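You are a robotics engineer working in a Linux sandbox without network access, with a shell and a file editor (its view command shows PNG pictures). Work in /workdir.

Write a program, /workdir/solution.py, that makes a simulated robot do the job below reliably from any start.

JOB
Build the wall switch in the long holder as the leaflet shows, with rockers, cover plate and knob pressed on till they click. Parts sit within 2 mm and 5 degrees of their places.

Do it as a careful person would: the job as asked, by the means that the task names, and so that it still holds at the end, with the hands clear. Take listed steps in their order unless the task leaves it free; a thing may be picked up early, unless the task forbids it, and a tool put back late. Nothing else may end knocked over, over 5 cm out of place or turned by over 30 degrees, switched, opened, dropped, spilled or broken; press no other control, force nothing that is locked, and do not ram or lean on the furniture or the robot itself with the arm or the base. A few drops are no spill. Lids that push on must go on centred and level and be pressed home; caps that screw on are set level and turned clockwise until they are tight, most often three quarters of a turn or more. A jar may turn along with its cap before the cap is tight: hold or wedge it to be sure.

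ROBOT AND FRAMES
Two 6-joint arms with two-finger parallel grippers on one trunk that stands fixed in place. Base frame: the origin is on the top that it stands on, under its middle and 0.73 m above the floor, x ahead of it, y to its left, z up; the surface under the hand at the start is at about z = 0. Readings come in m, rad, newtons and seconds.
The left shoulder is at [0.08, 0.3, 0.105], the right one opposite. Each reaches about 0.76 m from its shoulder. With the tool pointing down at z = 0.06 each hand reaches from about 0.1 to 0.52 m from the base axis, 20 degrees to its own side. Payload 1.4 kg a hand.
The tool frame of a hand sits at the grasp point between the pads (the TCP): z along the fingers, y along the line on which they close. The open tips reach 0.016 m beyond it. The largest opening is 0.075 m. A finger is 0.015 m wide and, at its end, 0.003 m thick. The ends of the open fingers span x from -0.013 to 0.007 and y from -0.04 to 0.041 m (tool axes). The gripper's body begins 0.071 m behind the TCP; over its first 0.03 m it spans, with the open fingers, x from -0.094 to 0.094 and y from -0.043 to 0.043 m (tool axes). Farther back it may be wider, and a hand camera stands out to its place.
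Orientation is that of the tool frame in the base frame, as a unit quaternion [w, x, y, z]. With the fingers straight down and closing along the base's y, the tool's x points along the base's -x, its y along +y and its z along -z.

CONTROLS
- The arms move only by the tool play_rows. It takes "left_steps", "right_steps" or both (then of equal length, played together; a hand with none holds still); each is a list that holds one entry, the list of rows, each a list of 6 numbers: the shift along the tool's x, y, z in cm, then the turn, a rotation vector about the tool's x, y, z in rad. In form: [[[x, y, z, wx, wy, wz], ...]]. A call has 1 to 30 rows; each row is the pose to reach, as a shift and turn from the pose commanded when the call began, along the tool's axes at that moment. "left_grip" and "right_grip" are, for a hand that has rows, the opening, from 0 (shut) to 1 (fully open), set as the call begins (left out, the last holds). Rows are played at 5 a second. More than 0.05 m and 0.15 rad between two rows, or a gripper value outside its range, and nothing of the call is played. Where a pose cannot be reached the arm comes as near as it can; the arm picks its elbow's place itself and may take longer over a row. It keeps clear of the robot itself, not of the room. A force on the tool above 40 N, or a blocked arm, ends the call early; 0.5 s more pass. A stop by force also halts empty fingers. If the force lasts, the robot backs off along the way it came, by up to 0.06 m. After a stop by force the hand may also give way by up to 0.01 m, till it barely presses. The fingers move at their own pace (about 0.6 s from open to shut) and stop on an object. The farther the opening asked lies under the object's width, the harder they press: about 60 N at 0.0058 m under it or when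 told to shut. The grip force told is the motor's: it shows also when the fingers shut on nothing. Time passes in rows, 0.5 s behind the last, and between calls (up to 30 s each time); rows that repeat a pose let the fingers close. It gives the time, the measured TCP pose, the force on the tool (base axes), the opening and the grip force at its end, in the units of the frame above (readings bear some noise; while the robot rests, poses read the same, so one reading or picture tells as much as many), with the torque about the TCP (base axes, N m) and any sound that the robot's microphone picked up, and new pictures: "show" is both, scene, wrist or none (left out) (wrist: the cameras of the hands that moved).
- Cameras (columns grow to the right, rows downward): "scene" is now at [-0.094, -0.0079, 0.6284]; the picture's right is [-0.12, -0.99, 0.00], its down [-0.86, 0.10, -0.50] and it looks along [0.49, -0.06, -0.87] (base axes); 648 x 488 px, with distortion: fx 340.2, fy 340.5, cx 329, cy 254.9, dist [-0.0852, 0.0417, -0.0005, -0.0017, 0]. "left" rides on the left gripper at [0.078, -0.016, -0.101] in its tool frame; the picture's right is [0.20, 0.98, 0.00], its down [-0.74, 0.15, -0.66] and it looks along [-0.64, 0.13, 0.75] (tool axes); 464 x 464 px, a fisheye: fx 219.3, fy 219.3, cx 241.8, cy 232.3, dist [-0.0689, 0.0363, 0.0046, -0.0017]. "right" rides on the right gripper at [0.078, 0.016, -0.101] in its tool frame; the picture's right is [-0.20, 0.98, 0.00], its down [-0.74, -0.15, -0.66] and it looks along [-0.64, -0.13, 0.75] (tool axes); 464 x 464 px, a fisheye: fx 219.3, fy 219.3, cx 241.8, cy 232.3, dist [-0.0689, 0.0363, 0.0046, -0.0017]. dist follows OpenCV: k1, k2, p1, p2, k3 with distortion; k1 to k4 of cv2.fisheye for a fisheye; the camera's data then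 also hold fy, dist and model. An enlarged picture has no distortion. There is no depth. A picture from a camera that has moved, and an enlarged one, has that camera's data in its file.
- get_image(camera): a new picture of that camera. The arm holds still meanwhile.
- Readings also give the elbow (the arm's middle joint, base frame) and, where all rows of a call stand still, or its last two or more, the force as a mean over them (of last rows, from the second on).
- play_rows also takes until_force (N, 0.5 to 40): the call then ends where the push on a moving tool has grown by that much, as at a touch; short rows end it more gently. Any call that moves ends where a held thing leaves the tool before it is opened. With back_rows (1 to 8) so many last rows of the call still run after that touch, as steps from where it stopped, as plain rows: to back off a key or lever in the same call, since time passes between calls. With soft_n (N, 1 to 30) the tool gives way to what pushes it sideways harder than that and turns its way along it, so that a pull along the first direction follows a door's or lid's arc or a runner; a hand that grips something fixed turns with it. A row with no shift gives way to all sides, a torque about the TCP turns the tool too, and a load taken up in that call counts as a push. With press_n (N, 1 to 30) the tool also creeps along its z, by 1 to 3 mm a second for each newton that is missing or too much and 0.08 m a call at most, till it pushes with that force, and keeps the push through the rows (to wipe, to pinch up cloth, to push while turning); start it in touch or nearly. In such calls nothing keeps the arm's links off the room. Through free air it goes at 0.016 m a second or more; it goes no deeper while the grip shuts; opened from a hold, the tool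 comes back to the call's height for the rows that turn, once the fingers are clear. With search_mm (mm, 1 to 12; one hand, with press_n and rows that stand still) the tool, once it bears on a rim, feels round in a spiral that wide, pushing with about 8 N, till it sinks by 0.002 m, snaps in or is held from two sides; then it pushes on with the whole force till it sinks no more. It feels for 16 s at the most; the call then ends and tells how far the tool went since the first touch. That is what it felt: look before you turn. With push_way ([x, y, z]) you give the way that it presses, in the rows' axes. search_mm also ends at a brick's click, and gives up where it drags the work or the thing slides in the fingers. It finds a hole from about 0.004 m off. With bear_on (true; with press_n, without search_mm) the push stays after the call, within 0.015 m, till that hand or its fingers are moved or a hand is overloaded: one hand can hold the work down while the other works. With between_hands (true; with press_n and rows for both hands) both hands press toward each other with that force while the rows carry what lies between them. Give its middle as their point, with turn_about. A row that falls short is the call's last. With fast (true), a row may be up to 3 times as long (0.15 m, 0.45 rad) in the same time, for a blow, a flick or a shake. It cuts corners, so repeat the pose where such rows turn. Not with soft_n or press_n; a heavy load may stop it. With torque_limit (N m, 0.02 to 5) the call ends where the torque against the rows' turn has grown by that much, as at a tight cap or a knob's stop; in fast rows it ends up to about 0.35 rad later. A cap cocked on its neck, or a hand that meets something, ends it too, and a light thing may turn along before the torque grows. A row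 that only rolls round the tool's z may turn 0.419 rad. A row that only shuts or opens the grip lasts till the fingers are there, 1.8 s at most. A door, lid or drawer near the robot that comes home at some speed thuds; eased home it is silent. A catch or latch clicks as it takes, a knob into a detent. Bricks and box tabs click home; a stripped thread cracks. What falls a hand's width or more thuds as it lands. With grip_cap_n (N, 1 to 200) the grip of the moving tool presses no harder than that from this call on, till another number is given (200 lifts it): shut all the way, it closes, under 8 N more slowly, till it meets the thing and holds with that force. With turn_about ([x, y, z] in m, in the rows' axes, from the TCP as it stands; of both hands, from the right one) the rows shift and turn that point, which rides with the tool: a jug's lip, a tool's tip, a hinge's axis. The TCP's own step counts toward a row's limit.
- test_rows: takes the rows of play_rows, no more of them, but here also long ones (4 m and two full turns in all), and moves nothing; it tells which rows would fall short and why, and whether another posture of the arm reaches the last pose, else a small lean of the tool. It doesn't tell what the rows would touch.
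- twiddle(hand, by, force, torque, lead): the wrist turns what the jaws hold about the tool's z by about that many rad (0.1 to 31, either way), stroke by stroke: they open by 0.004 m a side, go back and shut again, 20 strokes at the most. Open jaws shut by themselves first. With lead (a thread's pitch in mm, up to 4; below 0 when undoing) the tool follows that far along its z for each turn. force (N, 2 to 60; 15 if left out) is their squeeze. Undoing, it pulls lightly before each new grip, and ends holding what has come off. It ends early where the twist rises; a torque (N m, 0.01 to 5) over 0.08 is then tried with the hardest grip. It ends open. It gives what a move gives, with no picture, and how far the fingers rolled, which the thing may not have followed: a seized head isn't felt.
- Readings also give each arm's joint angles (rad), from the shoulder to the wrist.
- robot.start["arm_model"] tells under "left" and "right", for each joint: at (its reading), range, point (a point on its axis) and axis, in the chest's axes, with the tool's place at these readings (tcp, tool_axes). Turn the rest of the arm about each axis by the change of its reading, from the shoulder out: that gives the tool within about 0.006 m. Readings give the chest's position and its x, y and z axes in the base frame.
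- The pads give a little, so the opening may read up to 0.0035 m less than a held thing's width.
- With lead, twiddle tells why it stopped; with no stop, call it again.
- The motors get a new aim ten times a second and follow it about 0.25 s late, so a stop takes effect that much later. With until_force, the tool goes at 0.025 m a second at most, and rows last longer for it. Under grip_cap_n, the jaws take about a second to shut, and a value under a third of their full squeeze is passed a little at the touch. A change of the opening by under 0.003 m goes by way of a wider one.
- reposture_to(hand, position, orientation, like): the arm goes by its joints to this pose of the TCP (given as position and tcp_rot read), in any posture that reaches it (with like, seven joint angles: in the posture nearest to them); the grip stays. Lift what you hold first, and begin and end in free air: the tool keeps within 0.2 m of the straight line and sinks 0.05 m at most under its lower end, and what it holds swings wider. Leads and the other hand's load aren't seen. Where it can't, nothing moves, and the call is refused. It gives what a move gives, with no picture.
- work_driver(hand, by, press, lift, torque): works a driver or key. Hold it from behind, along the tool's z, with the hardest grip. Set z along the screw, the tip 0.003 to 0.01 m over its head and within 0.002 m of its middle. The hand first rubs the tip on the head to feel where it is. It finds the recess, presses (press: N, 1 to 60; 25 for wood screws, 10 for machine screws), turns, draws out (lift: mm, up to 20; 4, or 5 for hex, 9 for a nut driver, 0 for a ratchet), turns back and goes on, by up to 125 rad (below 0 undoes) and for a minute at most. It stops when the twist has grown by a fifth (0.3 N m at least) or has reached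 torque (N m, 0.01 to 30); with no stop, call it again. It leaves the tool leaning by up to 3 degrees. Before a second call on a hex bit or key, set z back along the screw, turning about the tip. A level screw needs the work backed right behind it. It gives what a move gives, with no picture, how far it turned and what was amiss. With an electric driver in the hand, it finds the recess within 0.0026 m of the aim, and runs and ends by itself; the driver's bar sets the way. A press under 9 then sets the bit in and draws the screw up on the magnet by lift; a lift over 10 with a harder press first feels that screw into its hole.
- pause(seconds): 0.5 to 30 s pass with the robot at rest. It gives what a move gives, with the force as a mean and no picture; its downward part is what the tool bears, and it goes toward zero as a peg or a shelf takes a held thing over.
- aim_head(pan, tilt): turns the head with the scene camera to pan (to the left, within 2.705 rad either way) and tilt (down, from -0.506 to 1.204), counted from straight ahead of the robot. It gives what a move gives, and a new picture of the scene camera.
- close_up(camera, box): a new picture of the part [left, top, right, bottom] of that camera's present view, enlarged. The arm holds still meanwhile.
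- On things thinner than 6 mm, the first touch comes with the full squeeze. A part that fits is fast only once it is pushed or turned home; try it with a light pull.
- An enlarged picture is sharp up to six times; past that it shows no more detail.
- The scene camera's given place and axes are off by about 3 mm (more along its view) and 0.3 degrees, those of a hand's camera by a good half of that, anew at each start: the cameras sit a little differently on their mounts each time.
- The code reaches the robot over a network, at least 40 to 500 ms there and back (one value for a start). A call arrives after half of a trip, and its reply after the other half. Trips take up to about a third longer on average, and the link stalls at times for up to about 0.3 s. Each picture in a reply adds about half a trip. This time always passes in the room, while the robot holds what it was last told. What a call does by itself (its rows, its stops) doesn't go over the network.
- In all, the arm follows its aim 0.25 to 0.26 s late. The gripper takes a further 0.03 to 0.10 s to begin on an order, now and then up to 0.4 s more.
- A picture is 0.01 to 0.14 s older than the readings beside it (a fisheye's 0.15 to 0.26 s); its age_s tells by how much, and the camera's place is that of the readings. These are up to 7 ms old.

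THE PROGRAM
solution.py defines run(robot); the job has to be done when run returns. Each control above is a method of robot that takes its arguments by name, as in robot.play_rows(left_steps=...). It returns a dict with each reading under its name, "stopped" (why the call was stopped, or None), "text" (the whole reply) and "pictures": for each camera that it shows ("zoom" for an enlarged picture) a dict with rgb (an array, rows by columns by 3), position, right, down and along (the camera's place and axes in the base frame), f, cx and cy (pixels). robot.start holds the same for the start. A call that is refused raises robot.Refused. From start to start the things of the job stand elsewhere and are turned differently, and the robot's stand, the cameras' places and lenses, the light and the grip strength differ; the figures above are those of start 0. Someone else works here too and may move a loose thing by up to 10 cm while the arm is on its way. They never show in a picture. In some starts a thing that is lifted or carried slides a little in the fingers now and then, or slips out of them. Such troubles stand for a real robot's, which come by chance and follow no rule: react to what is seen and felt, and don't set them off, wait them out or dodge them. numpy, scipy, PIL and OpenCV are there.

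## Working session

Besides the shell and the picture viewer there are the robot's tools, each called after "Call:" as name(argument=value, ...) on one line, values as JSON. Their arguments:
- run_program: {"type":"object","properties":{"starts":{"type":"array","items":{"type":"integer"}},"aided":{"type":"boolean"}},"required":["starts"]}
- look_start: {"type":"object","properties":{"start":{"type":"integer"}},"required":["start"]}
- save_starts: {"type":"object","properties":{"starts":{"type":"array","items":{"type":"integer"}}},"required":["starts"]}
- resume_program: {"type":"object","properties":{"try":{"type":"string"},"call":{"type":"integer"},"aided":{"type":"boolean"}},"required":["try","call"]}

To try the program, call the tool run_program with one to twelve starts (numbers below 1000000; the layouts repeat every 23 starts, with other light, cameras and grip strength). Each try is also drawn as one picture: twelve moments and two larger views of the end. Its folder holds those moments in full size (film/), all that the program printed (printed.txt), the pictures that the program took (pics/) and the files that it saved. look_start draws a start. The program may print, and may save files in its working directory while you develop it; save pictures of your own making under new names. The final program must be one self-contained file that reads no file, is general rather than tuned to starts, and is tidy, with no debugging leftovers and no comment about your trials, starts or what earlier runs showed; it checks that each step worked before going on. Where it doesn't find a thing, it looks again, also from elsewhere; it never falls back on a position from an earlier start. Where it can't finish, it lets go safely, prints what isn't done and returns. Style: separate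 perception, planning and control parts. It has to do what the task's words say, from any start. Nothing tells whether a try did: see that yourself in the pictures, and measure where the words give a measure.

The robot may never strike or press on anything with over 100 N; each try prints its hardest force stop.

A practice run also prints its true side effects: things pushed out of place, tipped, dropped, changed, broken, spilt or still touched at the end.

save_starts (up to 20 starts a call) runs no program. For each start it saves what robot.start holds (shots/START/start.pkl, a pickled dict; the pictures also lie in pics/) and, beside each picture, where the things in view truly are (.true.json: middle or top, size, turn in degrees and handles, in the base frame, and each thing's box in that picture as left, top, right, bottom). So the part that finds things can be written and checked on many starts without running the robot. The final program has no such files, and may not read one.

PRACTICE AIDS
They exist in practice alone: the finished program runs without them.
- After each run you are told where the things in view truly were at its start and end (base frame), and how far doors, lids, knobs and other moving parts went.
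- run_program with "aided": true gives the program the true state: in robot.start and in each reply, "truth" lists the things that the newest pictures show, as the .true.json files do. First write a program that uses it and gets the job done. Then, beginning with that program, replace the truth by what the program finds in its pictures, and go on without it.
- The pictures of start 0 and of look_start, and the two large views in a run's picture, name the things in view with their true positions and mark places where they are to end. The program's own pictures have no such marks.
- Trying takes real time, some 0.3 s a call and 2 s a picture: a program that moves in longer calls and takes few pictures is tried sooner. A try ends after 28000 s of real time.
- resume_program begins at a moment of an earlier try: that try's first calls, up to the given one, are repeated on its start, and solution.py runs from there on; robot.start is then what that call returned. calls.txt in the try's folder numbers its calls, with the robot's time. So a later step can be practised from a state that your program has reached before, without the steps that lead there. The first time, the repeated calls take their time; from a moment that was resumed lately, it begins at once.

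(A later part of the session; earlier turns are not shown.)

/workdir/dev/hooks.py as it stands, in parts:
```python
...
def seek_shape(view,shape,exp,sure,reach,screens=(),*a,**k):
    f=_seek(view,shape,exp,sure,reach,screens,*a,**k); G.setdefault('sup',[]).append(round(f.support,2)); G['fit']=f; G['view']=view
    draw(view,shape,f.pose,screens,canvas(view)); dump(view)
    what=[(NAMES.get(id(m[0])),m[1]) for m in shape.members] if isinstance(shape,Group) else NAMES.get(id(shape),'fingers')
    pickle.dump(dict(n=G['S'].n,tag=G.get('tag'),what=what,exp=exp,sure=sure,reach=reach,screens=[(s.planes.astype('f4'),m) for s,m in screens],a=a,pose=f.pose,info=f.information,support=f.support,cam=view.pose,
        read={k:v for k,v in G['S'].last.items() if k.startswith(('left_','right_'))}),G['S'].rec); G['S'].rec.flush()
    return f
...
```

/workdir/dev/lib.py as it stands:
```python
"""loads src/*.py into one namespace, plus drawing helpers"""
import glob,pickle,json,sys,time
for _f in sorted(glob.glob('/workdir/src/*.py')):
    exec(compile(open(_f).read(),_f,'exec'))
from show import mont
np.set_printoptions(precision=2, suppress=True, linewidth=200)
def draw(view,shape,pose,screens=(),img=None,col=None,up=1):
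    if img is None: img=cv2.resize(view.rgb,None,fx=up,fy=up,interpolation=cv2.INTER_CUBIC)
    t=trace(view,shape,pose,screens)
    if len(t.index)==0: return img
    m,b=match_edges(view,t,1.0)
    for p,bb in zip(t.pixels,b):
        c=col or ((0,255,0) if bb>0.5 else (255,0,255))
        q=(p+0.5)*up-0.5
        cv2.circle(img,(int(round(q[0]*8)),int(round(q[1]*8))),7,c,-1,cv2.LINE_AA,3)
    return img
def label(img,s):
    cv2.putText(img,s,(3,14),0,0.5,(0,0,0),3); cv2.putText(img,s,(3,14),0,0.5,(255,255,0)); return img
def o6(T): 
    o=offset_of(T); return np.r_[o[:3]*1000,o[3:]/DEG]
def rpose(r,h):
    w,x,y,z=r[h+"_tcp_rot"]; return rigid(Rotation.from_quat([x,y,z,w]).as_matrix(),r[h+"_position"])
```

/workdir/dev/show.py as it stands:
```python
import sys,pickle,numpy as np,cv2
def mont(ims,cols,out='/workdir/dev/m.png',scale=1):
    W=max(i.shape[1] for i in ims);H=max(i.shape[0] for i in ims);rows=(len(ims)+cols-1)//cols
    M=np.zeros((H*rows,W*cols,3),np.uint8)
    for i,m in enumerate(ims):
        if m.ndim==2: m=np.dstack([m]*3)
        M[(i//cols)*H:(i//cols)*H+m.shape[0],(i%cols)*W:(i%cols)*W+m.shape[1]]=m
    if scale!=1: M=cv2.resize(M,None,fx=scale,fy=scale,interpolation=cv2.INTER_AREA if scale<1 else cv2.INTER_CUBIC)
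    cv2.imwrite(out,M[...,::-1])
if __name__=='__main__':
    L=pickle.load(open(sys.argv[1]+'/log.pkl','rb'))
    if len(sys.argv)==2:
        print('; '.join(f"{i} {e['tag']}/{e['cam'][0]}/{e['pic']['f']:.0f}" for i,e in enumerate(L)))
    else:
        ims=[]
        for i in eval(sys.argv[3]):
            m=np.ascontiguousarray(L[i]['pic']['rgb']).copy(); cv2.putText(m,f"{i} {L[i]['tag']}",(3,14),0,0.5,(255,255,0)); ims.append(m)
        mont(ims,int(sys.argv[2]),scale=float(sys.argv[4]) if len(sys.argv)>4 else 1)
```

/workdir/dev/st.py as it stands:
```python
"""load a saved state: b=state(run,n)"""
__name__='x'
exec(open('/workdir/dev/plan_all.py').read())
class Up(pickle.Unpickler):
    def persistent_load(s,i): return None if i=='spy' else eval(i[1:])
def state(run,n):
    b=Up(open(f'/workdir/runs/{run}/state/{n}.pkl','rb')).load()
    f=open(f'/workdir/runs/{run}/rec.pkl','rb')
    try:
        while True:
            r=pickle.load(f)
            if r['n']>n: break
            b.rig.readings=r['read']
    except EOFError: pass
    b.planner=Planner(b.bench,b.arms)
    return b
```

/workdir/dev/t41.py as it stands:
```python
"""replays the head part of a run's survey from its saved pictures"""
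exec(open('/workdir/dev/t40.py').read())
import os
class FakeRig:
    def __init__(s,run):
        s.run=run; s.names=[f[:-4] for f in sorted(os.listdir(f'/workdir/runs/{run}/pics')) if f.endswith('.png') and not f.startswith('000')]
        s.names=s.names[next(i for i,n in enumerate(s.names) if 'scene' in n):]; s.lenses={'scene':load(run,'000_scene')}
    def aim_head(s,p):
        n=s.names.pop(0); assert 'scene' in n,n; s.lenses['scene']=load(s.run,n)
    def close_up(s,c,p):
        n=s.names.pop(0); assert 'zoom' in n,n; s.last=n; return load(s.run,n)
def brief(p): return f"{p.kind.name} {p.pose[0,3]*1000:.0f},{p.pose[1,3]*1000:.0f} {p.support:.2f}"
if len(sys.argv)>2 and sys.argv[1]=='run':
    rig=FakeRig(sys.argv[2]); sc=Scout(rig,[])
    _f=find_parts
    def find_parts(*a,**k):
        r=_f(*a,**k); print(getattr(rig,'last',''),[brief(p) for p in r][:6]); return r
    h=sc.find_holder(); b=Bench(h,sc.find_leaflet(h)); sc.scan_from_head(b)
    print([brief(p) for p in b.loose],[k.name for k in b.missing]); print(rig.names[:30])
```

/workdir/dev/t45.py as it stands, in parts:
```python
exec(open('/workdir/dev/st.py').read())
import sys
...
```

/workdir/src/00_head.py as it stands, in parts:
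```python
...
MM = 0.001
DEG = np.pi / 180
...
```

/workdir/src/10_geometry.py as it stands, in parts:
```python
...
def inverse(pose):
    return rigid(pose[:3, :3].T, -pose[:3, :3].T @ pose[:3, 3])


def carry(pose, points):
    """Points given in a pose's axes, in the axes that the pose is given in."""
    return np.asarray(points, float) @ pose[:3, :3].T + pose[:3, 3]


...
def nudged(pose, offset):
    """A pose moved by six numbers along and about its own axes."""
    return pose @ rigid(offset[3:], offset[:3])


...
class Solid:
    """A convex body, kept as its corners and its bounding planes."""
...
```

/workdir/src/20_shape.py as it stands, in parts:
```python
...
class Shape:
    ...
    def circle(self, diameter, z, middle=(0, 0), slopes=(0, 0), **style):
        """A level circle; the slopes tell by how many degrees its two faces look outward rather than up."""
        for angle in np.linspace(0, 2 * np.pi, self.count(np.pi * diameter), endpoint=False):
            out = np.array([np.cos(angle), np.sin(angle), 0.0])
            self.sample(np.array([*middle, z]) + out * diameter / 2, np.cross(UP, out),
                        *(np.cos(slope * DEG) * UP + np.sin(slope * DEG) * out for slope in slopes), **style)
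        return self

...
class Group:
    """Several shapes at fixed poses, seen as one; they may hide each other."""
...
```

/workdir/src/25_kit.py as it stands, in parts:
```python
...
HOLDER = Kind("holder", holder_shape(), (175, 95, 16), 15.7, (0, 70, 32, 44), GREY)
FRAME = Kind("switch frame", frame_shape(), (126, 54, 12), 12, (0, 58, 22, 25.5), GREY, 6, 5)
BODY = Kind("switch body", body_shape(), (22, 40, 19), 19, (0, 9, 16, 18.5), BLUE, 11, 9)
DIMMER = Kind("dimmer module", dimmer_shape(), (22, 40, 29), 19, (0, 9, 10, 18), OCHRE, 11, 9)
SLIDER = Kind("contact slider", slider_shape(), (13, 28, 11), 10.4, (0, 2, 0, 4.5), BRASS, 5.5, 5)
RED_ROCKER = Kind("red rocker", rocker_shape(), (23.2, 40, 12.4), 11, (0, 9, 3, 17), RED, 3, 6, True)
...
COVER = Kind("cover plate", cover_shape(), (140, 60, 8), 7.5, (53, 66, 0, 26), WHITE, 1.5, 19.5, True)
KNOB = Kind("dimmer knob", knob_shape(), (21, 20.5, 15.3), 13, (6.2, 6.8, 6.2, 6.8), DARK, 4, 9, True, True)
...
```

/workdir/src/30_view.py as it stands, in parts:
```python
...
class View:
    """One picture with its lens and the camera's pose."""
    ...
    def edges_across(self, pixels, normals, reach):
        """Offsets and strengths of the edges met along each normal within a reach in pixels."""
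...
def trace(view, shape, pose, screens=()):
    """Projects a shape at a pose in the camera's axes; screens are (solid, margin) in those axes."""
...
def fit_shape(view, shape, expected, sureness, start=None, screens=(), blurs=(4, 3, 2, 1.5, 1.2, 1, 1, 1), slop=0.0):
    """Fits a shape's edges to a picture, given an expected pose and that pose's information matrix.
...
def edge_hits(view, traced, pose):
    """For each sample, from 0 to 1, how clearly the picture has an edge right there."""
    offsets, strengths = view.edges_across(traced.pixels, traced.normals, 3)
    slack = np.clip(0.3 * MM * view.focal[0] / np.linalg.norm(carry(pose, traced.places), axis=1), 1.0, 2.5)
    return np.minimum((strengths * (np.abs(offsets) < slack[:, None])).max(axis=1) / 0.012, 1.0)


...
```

```bash
cd /workdir; cat dev/plan_all.py | head -30; ls runs/025_start88/pics | head -5; ls runs/025_start88/pics | wc -l; sed -n 1,25p dev/t44.py; grep -n "^338\|^ *338" runs/025_start88/calls.txt | head
```

```text
import sys; sys.path.insert(0,'/workdir/dev')
exec(open('/workdir/dev/lib.py').read())
L=pickle.load(open('/workdir/dev/layouts.pkl','rb'))
KINDS={k.name:k for k in (FRAME,BODY,DIMMER,SLIDER,RED_ROCKER,WHITE_ROCKER,COVER,KNOB)}
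class R: pass
def setup(s):
    r=R(); r.start=pickle.load(open(f'/workdir/shots/{s}/start.pkl','rb'))
    b=Builder(r); l=L[s]
    b.bench=Bench(l['holder'],l['leaf']); b.planner=Planner(b.bench,b.arms)
    b.bench.loose=[Sighting(KINDS[n],p,1.0) for n,p in l['parts']]
    return b
def legtext(l): return 'NONE' if l is None else f"{l.arm.side[0]} {l.part.kind.name[-6:]}@{l.part.pose[0,3]*1000:.0f},{l.part.pose[1,3]*1000:.0f} t{yaw_of(l.grasp)/DEG:.0f} ln{np.arcsin(-l.grasp[2,0])/DEG:.0f} o{l.opening*1000:.0f} c{l.cost:.1f}"+(f" RELAY{o6(l.spot)[[0,1,5]].round()}" if l.spot is not None else '')
if __name__=='__main__':
  for s in map(int,sys.argv[1:]) if len(sys.argv)>1 else range(23):
    b=setup(s); out=[]; t=time.time()
    for seat in b.bench.empty:
        for k in range(3):
            leg=b.planner.next_leg(seat)
            if leg is None or leg.cost>1.7: out.append(legtext(leg)+(' '+seat.kind.name if leg is None else ''))
            if leg is None: break
            if leg.spot is None: b.bench.loose.remove(leg.part); break
            leg.part.pose=leg.spot
        seat.pose=seat.place
    print(s,'%.0fs'%(time.time()-t),' | '.join(out),flush=True)
def put(b,arm,p):
    q=arm.linkage.angles_for(p); r=b.rig.readings=dict(b.rig.readings)
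    r[arm.side+'_position']=p[:3,3]; r[arm.side+'_tcp_rot']=np.roll(Rotation.from_matrix(p[:3,:3]).as_quat(),1); r[arm.side+'_joint angles']=np.insert(q,2,0)
000_left.json
000_left.png
000_right.json
000_right.png
000_scene.json
388
"""head-scan replay over many runs, against the layouts"""
exec(open('/workdir/dev/t41.py').read())
for run in sys.argv[1:]:
    run=run.split('/')[-1]; s=int(run.split('start')[1])%23
    try:
        rig=FakeRig(run); sc=Scout(rig,[]); h=sc.find_holder(); b=Bench(h,sc.find_leaflet(h)); sc.scan_from_head(b)
    except (AssertionError,Setback) as e: print(run,'replay failed',e); continue
    true=[(KINDS[n],p) for n,p in L[s]['parts']]
    ok=[p for p in b.loose if any(k is p.kind and apart(q,p.pose)<0.012 for k,q in true)]
    miss=[f'{k.name} {q[0,3]*1000:.0f},{q[1,3]*1000:.0f}' for k,q in true if not any(k is p.kind and apart(q,p.pose)<0.012 for p in b.loose)]
    print(run,'min %.2f'%min(p.support for p in ok),'false',[brief(p) for p in b.loose if p not in ok],'missed',miss,flush=True)
338:338 589.2 s close_up
```

```bash
cd /workdir; cat dev/lib.py; sed -n 1,30p dev/t41.py; ls runs/025_start88/pics | tail -5
```

```text
"""loads src/*.py into one namespace, plus drawing helpers"""
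import glob,pickle,json,sys,time
for _f in sorted(glob.glob('/workdir/src/*.py')):
    exec(compile(open(_f).read(),_f,'exec'))
from show import mont
np.set_printoptions(precision=2, suppress=True, linewidth=200)
def draw(view,shape,pose,screens=(),img=None,col=None,up=1):
    if img is None: img=cv2.resize(view.rgb,None,fx=up,fy=up,interpolation=cv2.INTER_CUBIC)
    t=trace(view,shape,pose,screens)
    if len(t.index)==0: return img
    m,b=match_edges(view,t,1.0)
    for p,bb in zip(t.pixels,b):
        c=col or ((0,255,0) if bb>0.5 else (255,0,255))
        q=(p+0.5)*up-0.5
        cv2.circle(img,(int(round(q[0]*8)),int(round(q[1]*8))),7,c,-1,cv2.LINE_AA,3)
    return img
def label(img,s):
    cv2.putText(img,s,(3,14),0,0.5,(0,0,0),3); cv2.putText(img,s,(3,14),0,0.5,(255,255,0)); return img
def o6(T): 
    o=offset_of(T); return np.r_[o[:3]*1000,o[3:]/DEG]
def rpose(r,h):
    w,x,y,z=r[h+"_tcp_rot"]; return rigid(Rotation.from_quat([x,y,z,w]).as_matrix(),r[h+"_position"])
"""replays the head part of a run's survey from its saved pictures"""
exec(open('/workdir/dev/t40.py').read())
import os
class FakeRig:
    def __init__(s,run):
        s.run=run; s.names=[f[:-4] for f in sorted(os.listdir(f'/workdir/runs/{run}/pics')) if f.endswith('.png') and not f.startswith('000')]
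        s.names=s.names[next(i for i,n in enumerate(s.names) if 'scene' in n):]; s.lenses={'scene':load(run,'000_scene')}
    def aim_head(s,p):
        n=s.names.pop(0); assert 'scene' in n,n; s.lenses['scene']=load(s.run,n)
    def close_up(s,c,p):
        n=s.names.pop(0); assert 'zoom' in n,n; s.last=n; return load(s.run,n)
def brief(p): return f"{p.kind.name} {p.pose[0,3]*1000:.0f},{p.pose[1,3]*1000:.0f} {p.support:.2f}"
if len(sys.argv)>2 and sys.argv[1]=='run':
    rig=FakeRig(sys.argv[2]); sc=Scout(rig,[])
    _f=find_parts
    def find_parts(*a,**k):
        r=_f(*a,**k); print(getattr(rig,'last',''),[brief(p) for p in r][:6]); return r
    h=sc.find_holder(); b=Bench(h,sc.find_leaflet(h)); sc.scan_from_head(b)
    print([brief(p) for p in b.loose],[k.name for k in b.missing]); print(rig.names[:30])
514_zoom.png
517_zoom.json
517_zoom.png
521_zoom.json
521_zoom.png
```

```bash
cd /workdir; cat dev/t40.py | head -20; ls runs/025_start88/pics | grep png | sed -n 1,200p | tr '\n' ' ' | sed 's/_zoom.png//g'; grep -c . runs/025_start88/calls.txt; grep -n "close_up\|aim_head" runs/025_start88/calls.txt | awk -F: '{printf "%s ",$1}'
```

```text
import sys; sys.path.insert(0,'/workdir/dev'); __name__='x'
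exec(open('/workdir/dev/plan_all.py').read())
def load(run,name):
    d=json.load(open(f'/workdir/runs/{run}/pics/{name}.json')); d['rgb']=cv2.imread(f'/workdir/runs/{run}/pics/{name}.png')[...,::-1]; return View(d)
def centre(v):
    ray=v.pose[:3,:3]@np.r_[(np.array([v.width,v.height])/2-v.centre)/v.focal,1]; return v.pose[:3,3]-ray*v.pose[2,3]/ray[2]
if len(sys.argv)>1 and sys.argv[1]=='go':
  run='024_start78'; ims=[]
  for n in (12,13,14,15,16,18,19,20,21,22,23,24,26,27):
    v=load(run,f'{n:03d}_zoom'); m=centre(v)
    out=[]
    for k in (BODY,DIMMER,SLIDER,RED_ROCKER,WHITE_ROCKER,KNOB):
        for p in find_parts(v,[k],m,0.16,least=0.6):
            xs, ys = (np.outer((-1, 1), np.linspace(*k.patch_mm[j:j + 2], 4)).ravel() for j in (0, 2))
            c=colour_at(v,carry(inverse(v.pose)@p.pose,np.array([(x,y,k.face_mm) for x in xs for y in ys])*MM))
            out.append(f"{k.name} {p.pose[0,3]*1000:.0f},{p.pose[1,3]*1000:.0f} {p.support:.2f} {c.round()}")
    print(n,m,out)
    if any('dimmer m' in o for o in out): ims.append(v.rgb)
  cv2.imwrite('dev/m.png',np.hstack([cv2.resize(i,(640,int(640*ims[0].shape[0]/ims[0].shape[1]))) for i in ims[:2]])[...,::-1])
000_left.png 000_right.png 000_scene.png 002 004 005_scene.png 006 007 011_scene.png 012 013 014 015 016 018 019 020 021 022 023 024 026 027 028 029 030 033 035 039 041 044 049 051 053 056 059 062 064 067 069 072 077 079 081 084 086 089 092 095 097 099 104 107 109 111 114 116 118 121 124 129 132 134 136 141 151 153 156 158 162 165 167 169 171 174 177 183 186 188 192 203 205 207 211 213 216 218 221 223 225 228 232 234 236 238 240 243 246 249 251 253 256 258 260 264 266 269 278 280 282 287 289 291 293 295 298 303 305 307 312 322 325 327 331 333 335 337 339 342 345 347 349 354 356 358 360 362 367 369 371 373 377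 379 383 390 392 394 398 400 404 411 413 415 417 421 423 425 428 430 434 437 439 441 443 446 448 450 454 456 458 462 464 466 468 473 475 477 479 481 483 485 487 489 491 493 498 502 504 506 510 512 514 517 521 475
2 4 5 6 7 10 11 12 13 14 15 16 17 18 19 20 21 22 23 24 25 26 27 29 31 34 36 38 42 44 46 48 51 53 55 57 59 61 65 67 69 71 73 75 78 80 82 84 88 90 92 94 96 98 100 102 105 109 111 113 115 119 128 130 132 134 138 140 142 144 146 148 151 156 158 160 164 173 175 177 181 183 185 187 190 192 194 196 200 202 204 206 208 210 213 216 218 220 222 224 226 230 232 235 243 245 247 251 253 255 257 259 262 266 268 270 274 284 286 288 292 294 296 298 300 303 305 307 309 314 316 318 320 322 326 328 330 332 336 338 341 348 350 352 356 358 361 368 370 372 374 378 380 382 384 386 390 393 395 397 399 401 403 405 409 411 413 417 419 421 423 427 429 431 433 435 437 439 441 443 445 447 451 455 457 459 463 465 467 469 473 
```

```bash
cd /workdir; cat > dev/rp.py <<'E'
"""replay helpers: pic(run,n), recs(run)"""
exec(open('/workdir/dev/st.py').read())
import os
def load(run,name):
    d=json.load(open(f'/workdir/runs/{run}/pics/{name}.json')); d['rgb']=cv2.imread(f'/workdir/runs/{run}/pics/{name}.png')[...,::-1]; return View(d)
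@functools.cache
def picmap(run):
    names=[f[:-4] for f in sorted(os.listdir(f'/workdir/runs/{run}/pics'),key=lambda f:int(f.split('_')[0])) if f.endswith('.png') and not f.startswith('000')]
    calls=[int(l.split()[0]) for l in open(f'/workdir/runs/{run}/calls.txt') if 'close_up' in l or 'aim_head' in l]
    return dict(zip(calls,names))
def pic(run,n): return load(run,picmap(run)[n])
def recs(run):
    f=open(f'/workdir/runs/{run}/rec.pkl','rb')
    try:
        while True: yield pickle.load(f)
    except EOFError: pass
SH={k.name:k.shape for k in (HOLDER,FRAME,BODY,DIMMER,SLIDER,RED_ROCKER,COVER,KNOB)}
def shape_of(r): return Group((SH[n],p,1.0) for n,p in r['what']) if isinstance(r['what'],list) else SH[r['what']]
def screens_of(r): return [(Solid(np.zeros((1,3)),p.astype(float)),m) for p,m in r['screens']]
def drawh(view,shape,pose,screens,up=2):
    img=cv2.resize(view.rgb,None,fx=up,fy=up,interpolation=cv2.INTER_CUBIC); t=trace(view,shape,pose,screens)
    for p,h in zip(t.pixels,edge_hits(view,t,pose)):
        q=(p+0.5)*up-0.5; cv2.circle(img,(int(round(q[0]*8)),int(round(q[1]*8))),8,(0,255,0) if h>0.7 else (255,0,255),-1,cv2.LINE_AA,3)
    return img
E
cat > dev/t46.py <<'E'
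exec(open('/workdir/dev/rp.py').read())
run=sys.argv[1]; ims=[]
for r in recs(run):
    if str(r['n']) in sys.argv[2:] and isinstance(r['what'],list) and r['what'][0][0]=='holder':
        v=pic(run,r['n']); print(r['n'],r['support']); ims.append(drawh(v,shape_of(r),r['pose'],screens_of(r)))
cv2.imwrite('dev/m.png',np.hstack(ims)[...,::-1])
E
python dev/t46.py 025_start88 294 338
```

```text
294 0.6953306069800049
338 0.5419092025736009
```

View /workdir/dev/m.png

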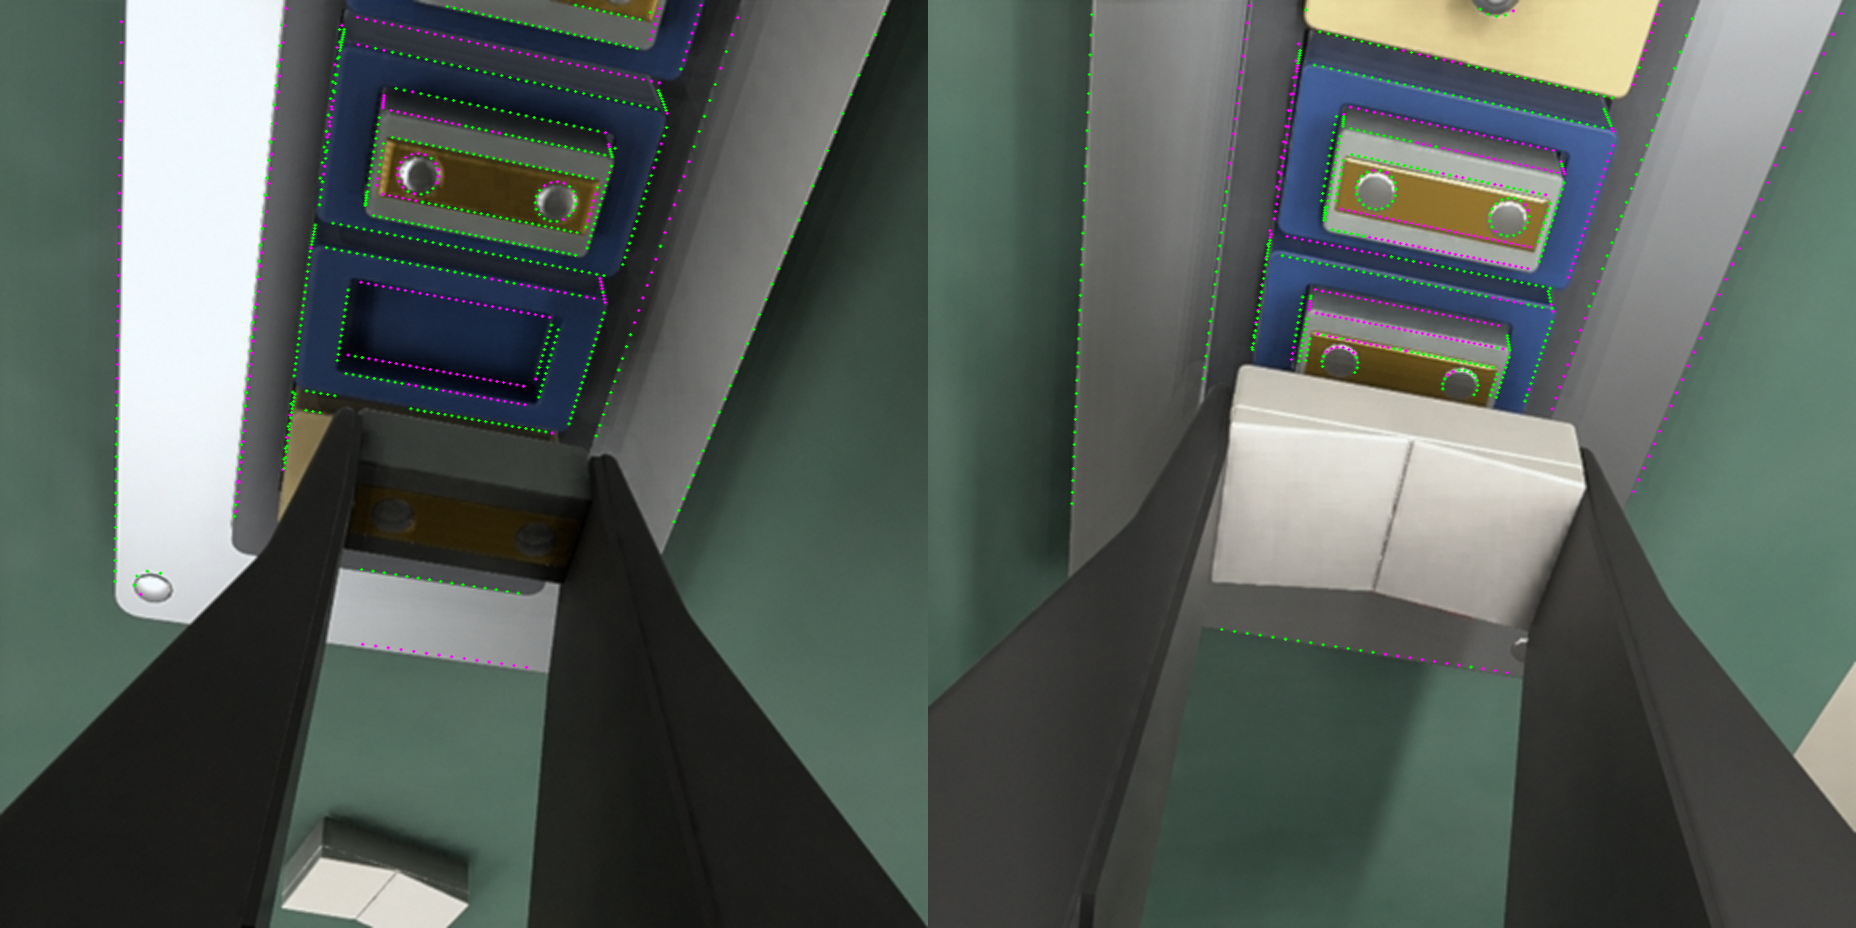

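```bash
cd /workdir; export OMP_NUM_THREADS=1 OPENBLAS_NUM_THREADS=1; cat > dev/t47.py <<'E'
exec(open('/workdir/dev/rp.py').read())
def sup(view,shape,pose,screens,play):
    t=trace(view,shape,pose,screens)
    if len(t.index)<8: return 0
    offsets, strengths = view.edges_across(t.pixels, t.normals, 4)
    slack = np.clip(play*MM * view.focal[0] / np.linalg.norm(carry(pose, t.places), axis=1), 1.0, 3.5)
    return np.average(np.minimum((strengths * (np.abs(offsets) < slack[:, None])).max(axis=1) / 0.012, 1.0),weights=t.weights)
rows=[]
for run in sys.argv[1:]:
    run=run.split('/')[-1]; out=[]; n=0
    for r in recs(run):
        if isinstance(r['what'],list) and r['what'][0][0]=='holder':
            n+=1
            if r['support']<0.68:
                v=pic(run,r['n']); sh=shape_of(r); sc=screens_of(r)
                var=[(0,0,z*MM,0,0,t*DEG) for z in (0,-3,3,-6,6) for t in (0,-2,2)]
                f=seek_shape(v,sh,r['exp'],r['sure']/4,r['reach']+6*MM,sc,var,tries=6)
                d=o6(inverse(r['pose'])@f.pose)
                out.append(f"{r['n']}:{r['support']:.2f}/{sup(v,sh,r['pose'],sc,0.7):.2f}"+(f" WIDE {f.support:.2f}/{sup(v,sh,f.pose,sc,.7):.2f} d{d.round(1)} exp{o6(inverse(r['exp'])@f.pose).round(1)} reach {r['reach']*1000:.0f}" if np.abs(d[:3]).max()>1 else ''))
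    print(run,n,' | '.join(out),flush=True)
E
(python dev/t47.py runs/025_* > /tmp/a.txt &  python dev/t47.py runs/023_* > /tmp/b.txt; wait); cat /tmp/a.txt /tmp/b.txt | cut -c1-900
```

```text
025_start55 61 255:0.67/0.98
025_start82 70 230:0.62/0.92 | 236:0.61/0.91 | 251:0.65/0.96 | 319:0.68/0.83 WIDE 0.74/0.80 d[-3.3 -1.2  4.  -0.5  0.5  0.1] exp[-2.1 -2.4  4.  -0.4  0.7  0. ] reach 11
025_start83 65 233:0.66/0.99
025_start84 56 
025_start85 71 
025_start86 67 243:0.63/0.88
025_start87 73 289:0.66/0.94 | 292:0.61/0.92 | 306:0.63/0.88
025_start88 77 232:0.52/0.76 | 318:0.65/1.00 | 322:0.68/1.00 | 326:0.61/0.98 | 338:0.54/0.96 | 358:0.54/0.98 | 380:0.57/0.98 | 382:0.67/0.99 | 384:0.66/0.99 | 386:0.68/0.99 | 390:0.61/0.97
025_start89 72 
025_start90 68 
025_start91 69 315:0.66/0.95
025_start94 71 272:0.67/0.92 | 283:0.65/0.91 | 297:0.64/0.92
023_start58 76 335:0.58/0.97 | 337:0.62/0.94 | 341:0.59/0.96 | 345:0.67/0.95 | 349:0.66/0.92 | 365:0.58/0.95
023_start59 121 219:0.63/0.96 | 254:0.62/0.95 | 348:0.65/0.95 | 350:0.66/0.95 | 354:0.68/0.96 | 358:0.65/0.95 | 360:0.54/0.97 | 380:0.56/0.88 | 382:0.56/0.93 | 384:0.65/0.93 | 386:0.66/0.92 | 388:0.63/0.95 | 390:0.68/0.90 | 392:0.56/0.94 | 400:0.57/0.94 | 402:0.55/0.94 | 422:0.68/0.84 | 424:0.58/0.93 | 426:0.63/0.90 | 428:0.63/0.92 | 430:0.59/0.94 | 432:0.62/0.92 | 438:0.67/0.92 | 442:0.56/0.95 | 444:0.66/0.94 | 446:0.65/0.95 | 448:0.67/0.94 | 450:0.58/0.97 | 454:0.57/0.96 | 460:0.66/0.91 | 472:0.60/0.93
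023_start60 68 26:0.63/0.63
023_start61 149 66:0.63/0.71 | 93:0.67/0.70 | 347:0.65/0.99
023_start62 24 
023_start63 72 
023_start64 72 
023_start65 70 
023_start66 60 
023_start67 70 
023_start68 94 106:0.62/0.69 WIDE 0.91/0.92 d[ 4.1 -2.4  3.5 -1.2  0.4  0.5] exp[  8.  -14.1   3.4  -2.2   0.8  -1.3] reach 53
023_start71 56 
```

```bash
cd /workdir; export OMP_NUM_THREADS=1 OPENBLAS_NUM_THREADS=1; cat > dev/t48.py <<'E'
exec(open('/workdir/dev/rp.py').read())
ims=[]
rng=np.random.default_rng(0)
for run,n in (('025_start88',232),('025_start82',319),('023_start60',26),('023_start61',66),('023_start61',93),('023_start68',106)):
  for r in recs(run):
    if r['n']==n and isinstance(r['what'],list) and r['what'][0][0]=='holder':
        v=pic(run,r['n']); sh=shape_of(r); sc=screens_of(r); ims.append(label(drawh(v,sh,r['pose'],sc,1),f'{run} {n}'))
        best=None
        for k in range(60):
            st=nudged(r['pose'],rng.normal(size=6)*(3*MM,2*MM,2*MM,.5*DEG,.5*DEG,.5*DEG))
            f=fit_shape(v,sh,r['exp'],r['sure'],st,sc,(5,4,3,2.5,2,1.5,1.2,1,1,1))
            if best is None or f.support>best.support: best=f
        print(run,n,r['tag'],'%.2f -> %.2f'%(r['support'],best.support),'from fit',o6(inverse(r['pose'])@best.pose).round(1),'from exp',o6(inverse(r['exp'])@best.pose).round(1),'sd',(np.sqrt(np.diag(np.linalg.inv(r['sure'])))*np.r_[[1000]*3,[1/DEG]*3]).round(1),len(r['a'][0]))
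cv2.imwrite('dev/m.png',np.vstack([np.hstack([cv2.resize(i,(464,464)) for i in ims[k:k+3]]) for k in (0,3)])[...,::-1])
E
python dev/t48.py
```

```text
025_start88 232 watch 0.52 -> 0.53 from fit [ 0.  0. -0.  0. -0.  0.] from exp [ 1.5 -0.4 -1.6 -0.7  0.9  0.2] sd [3.4 4.3 2.5 0.9 0.7 0.8] 1
025_start82 319 inspect 0.68 -> 0.75 from fit [-1.  -0.1  0.9 -0.1 -0.  -0.1] from exp [ 0.2 -1.3  0.8  0.1  0.2 -0.2] sd [2.3 2.3 1.5 0.5 0.5 0.5] 1
023_start60 26 wake 0.63 -> 0.63 from fit [ 0.  -0.   0.  -0.1  0.   0. ] from exp [-1.3 -2.5  1.1 -0.3 -0.7  0.5] sd [11.2 10.9  7.   2.3  2.3  3.2] 9
023_start61 66 reconsider 0.63 -> 0.64 from fit [ 0.  0. -0.  0.  0.  0.] from exp [ 1.5 -0.  -0.6 -0.1 -0.3 -0.1] sd [2.4 3.2 1.6 0.6 0.5 0.5] 1
023_start61 93 reconsider 0.67 -> 0.67 from fit [-0. -0.  0.  0. -0.  0.] from exp [-2.   2.6 -1.1  0.3 -0.   0.1] sd [4.  4.8 2.7 0.9 0.8 0.8] 1
023_start68 106 wake 0.62 -> 0.91 from fit [ 4.2 -2.4  3.6 -1.2  0.4  0.5] from exp [  8.1 -14.1   3.5  -2.3   0.7  -1.3] sd [12.1 12.8 10.   2.3  2.2  3.2] 9
```

View /workdir/dev/m.png

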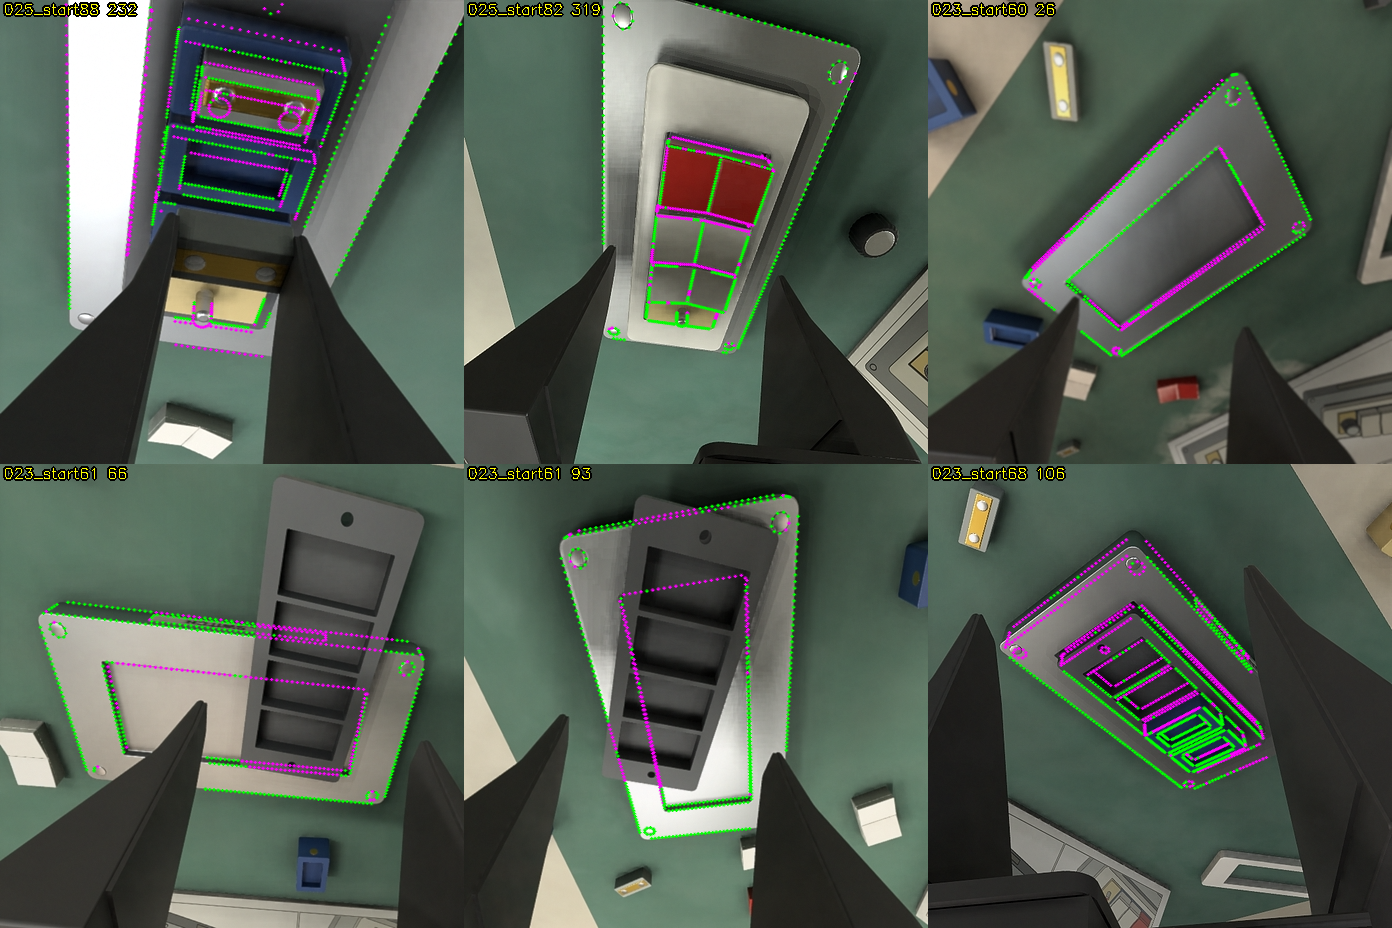

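```bash
cd /workdir; export OMP_NUM_THREADS=1 OPENBLAS_NUM_THREADS=1; cat > dev/t48.py <<'E'
exec(open('/workdir/dev/rp.py').read())
ims=[]
rng=np.random.default_rng(0)
for run,n in (('025_start88',232),):
  for r in recs(run):
    if r['n']==n and isinstance(r['what'],list) and r['what'][0][0]=='holder':
        v=pic(run,r['n']); sh=shape_of(r); sc=screens_of(r); ims.append(label(drawh(v,sh,r['pose'],sc,2),f'{run} {n}'))
        best=None
        for k in range(250):
            st=nudged(r['pose'],rng.normal(size=6)*(4*MM,2*MM,4*MM,.7*DEG,1.5*DEG,.5*DEG))
            f=fit_shape(v,sh,r['exp'],r['sure']/9,st,sc,(5,4,3,2.5,2,1.5,1.2,1,1,1))
            if best is None or f.support>best.support: best=f
        ims.append(drawh(v,sh,best.pose,sc,2))
        print(run,n,r['tag'],'%.2f -> %.2f'%(r['support'],best.support),'from fit',o6(inverse(r['pose'])@best.pose).round(1),'from exp',o6(inverse(r['exp'])@best.pose).round(1),'sd',(np.sqrt(np.diag(np.linalg.inv(r['sure'])))*np.r_[[1000]*3,[1/DEG]*3]).round(1),len(r['a'][0]))
cv2.imwrite('dev/m.png',np.hstack([i[:760,100:850] for i in ims])[...,::-1])
E
python dev/t48.py; sed -n 229,233p runs/025_start88/calls.log | cut -c1-330
```

```text
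025_start88 232 watch 0.52 -> 0.64 from fit [-3.7  0.  -0.  -0.1 -0.9 -0.2] from exp [-2.2 -0.4 -1.5 -0.8 -0.   0. ] sd [3.4 4.3 2.5 0.9 0.7 0.8] 1
229 393.6 play_rows {'left_steps': '16x[9.58, 28.25, -7.97, 0.04, -0.04, 0.38]'} ([0.3132, 0.2114, 0.1002], [1.6, -0.3, 0.9], 0.0267, [0.375, 0.023, 0.0, 1.883, 1.196, 1.396, -1.127]) []
230 393.6 close_up {'camera': 'left', 'box': [169, 132, 318, 280]}  []
231 396.1 play_rows {'left_steps': '8x[0.57, -0.04, 2.37, -0.01, -0.01, 0.0]'} ([0.3111, 0.2129, 0.0764], [-1.2, -0.8, 0.4], 0.0267, [0.367, 0.019, 0.0, 1.981, 1.096, 1.386, -1.136]) []
232 396.1 close_up {'camera': 'left', 'box': [169, 132, 318, 280]}  []
233 397.9 play_rows {'left_steps': '3x[-0.37, -0.08, -1.96, -0.0, -0.0, 0.0]'} ([0.3103, 0.214, 0.0937], [0.5, -0.2, -1.9], 0.0267, [0.365, 0.007, 0.0, 1.923, 1.168, 1.386, -1.14]) []
```

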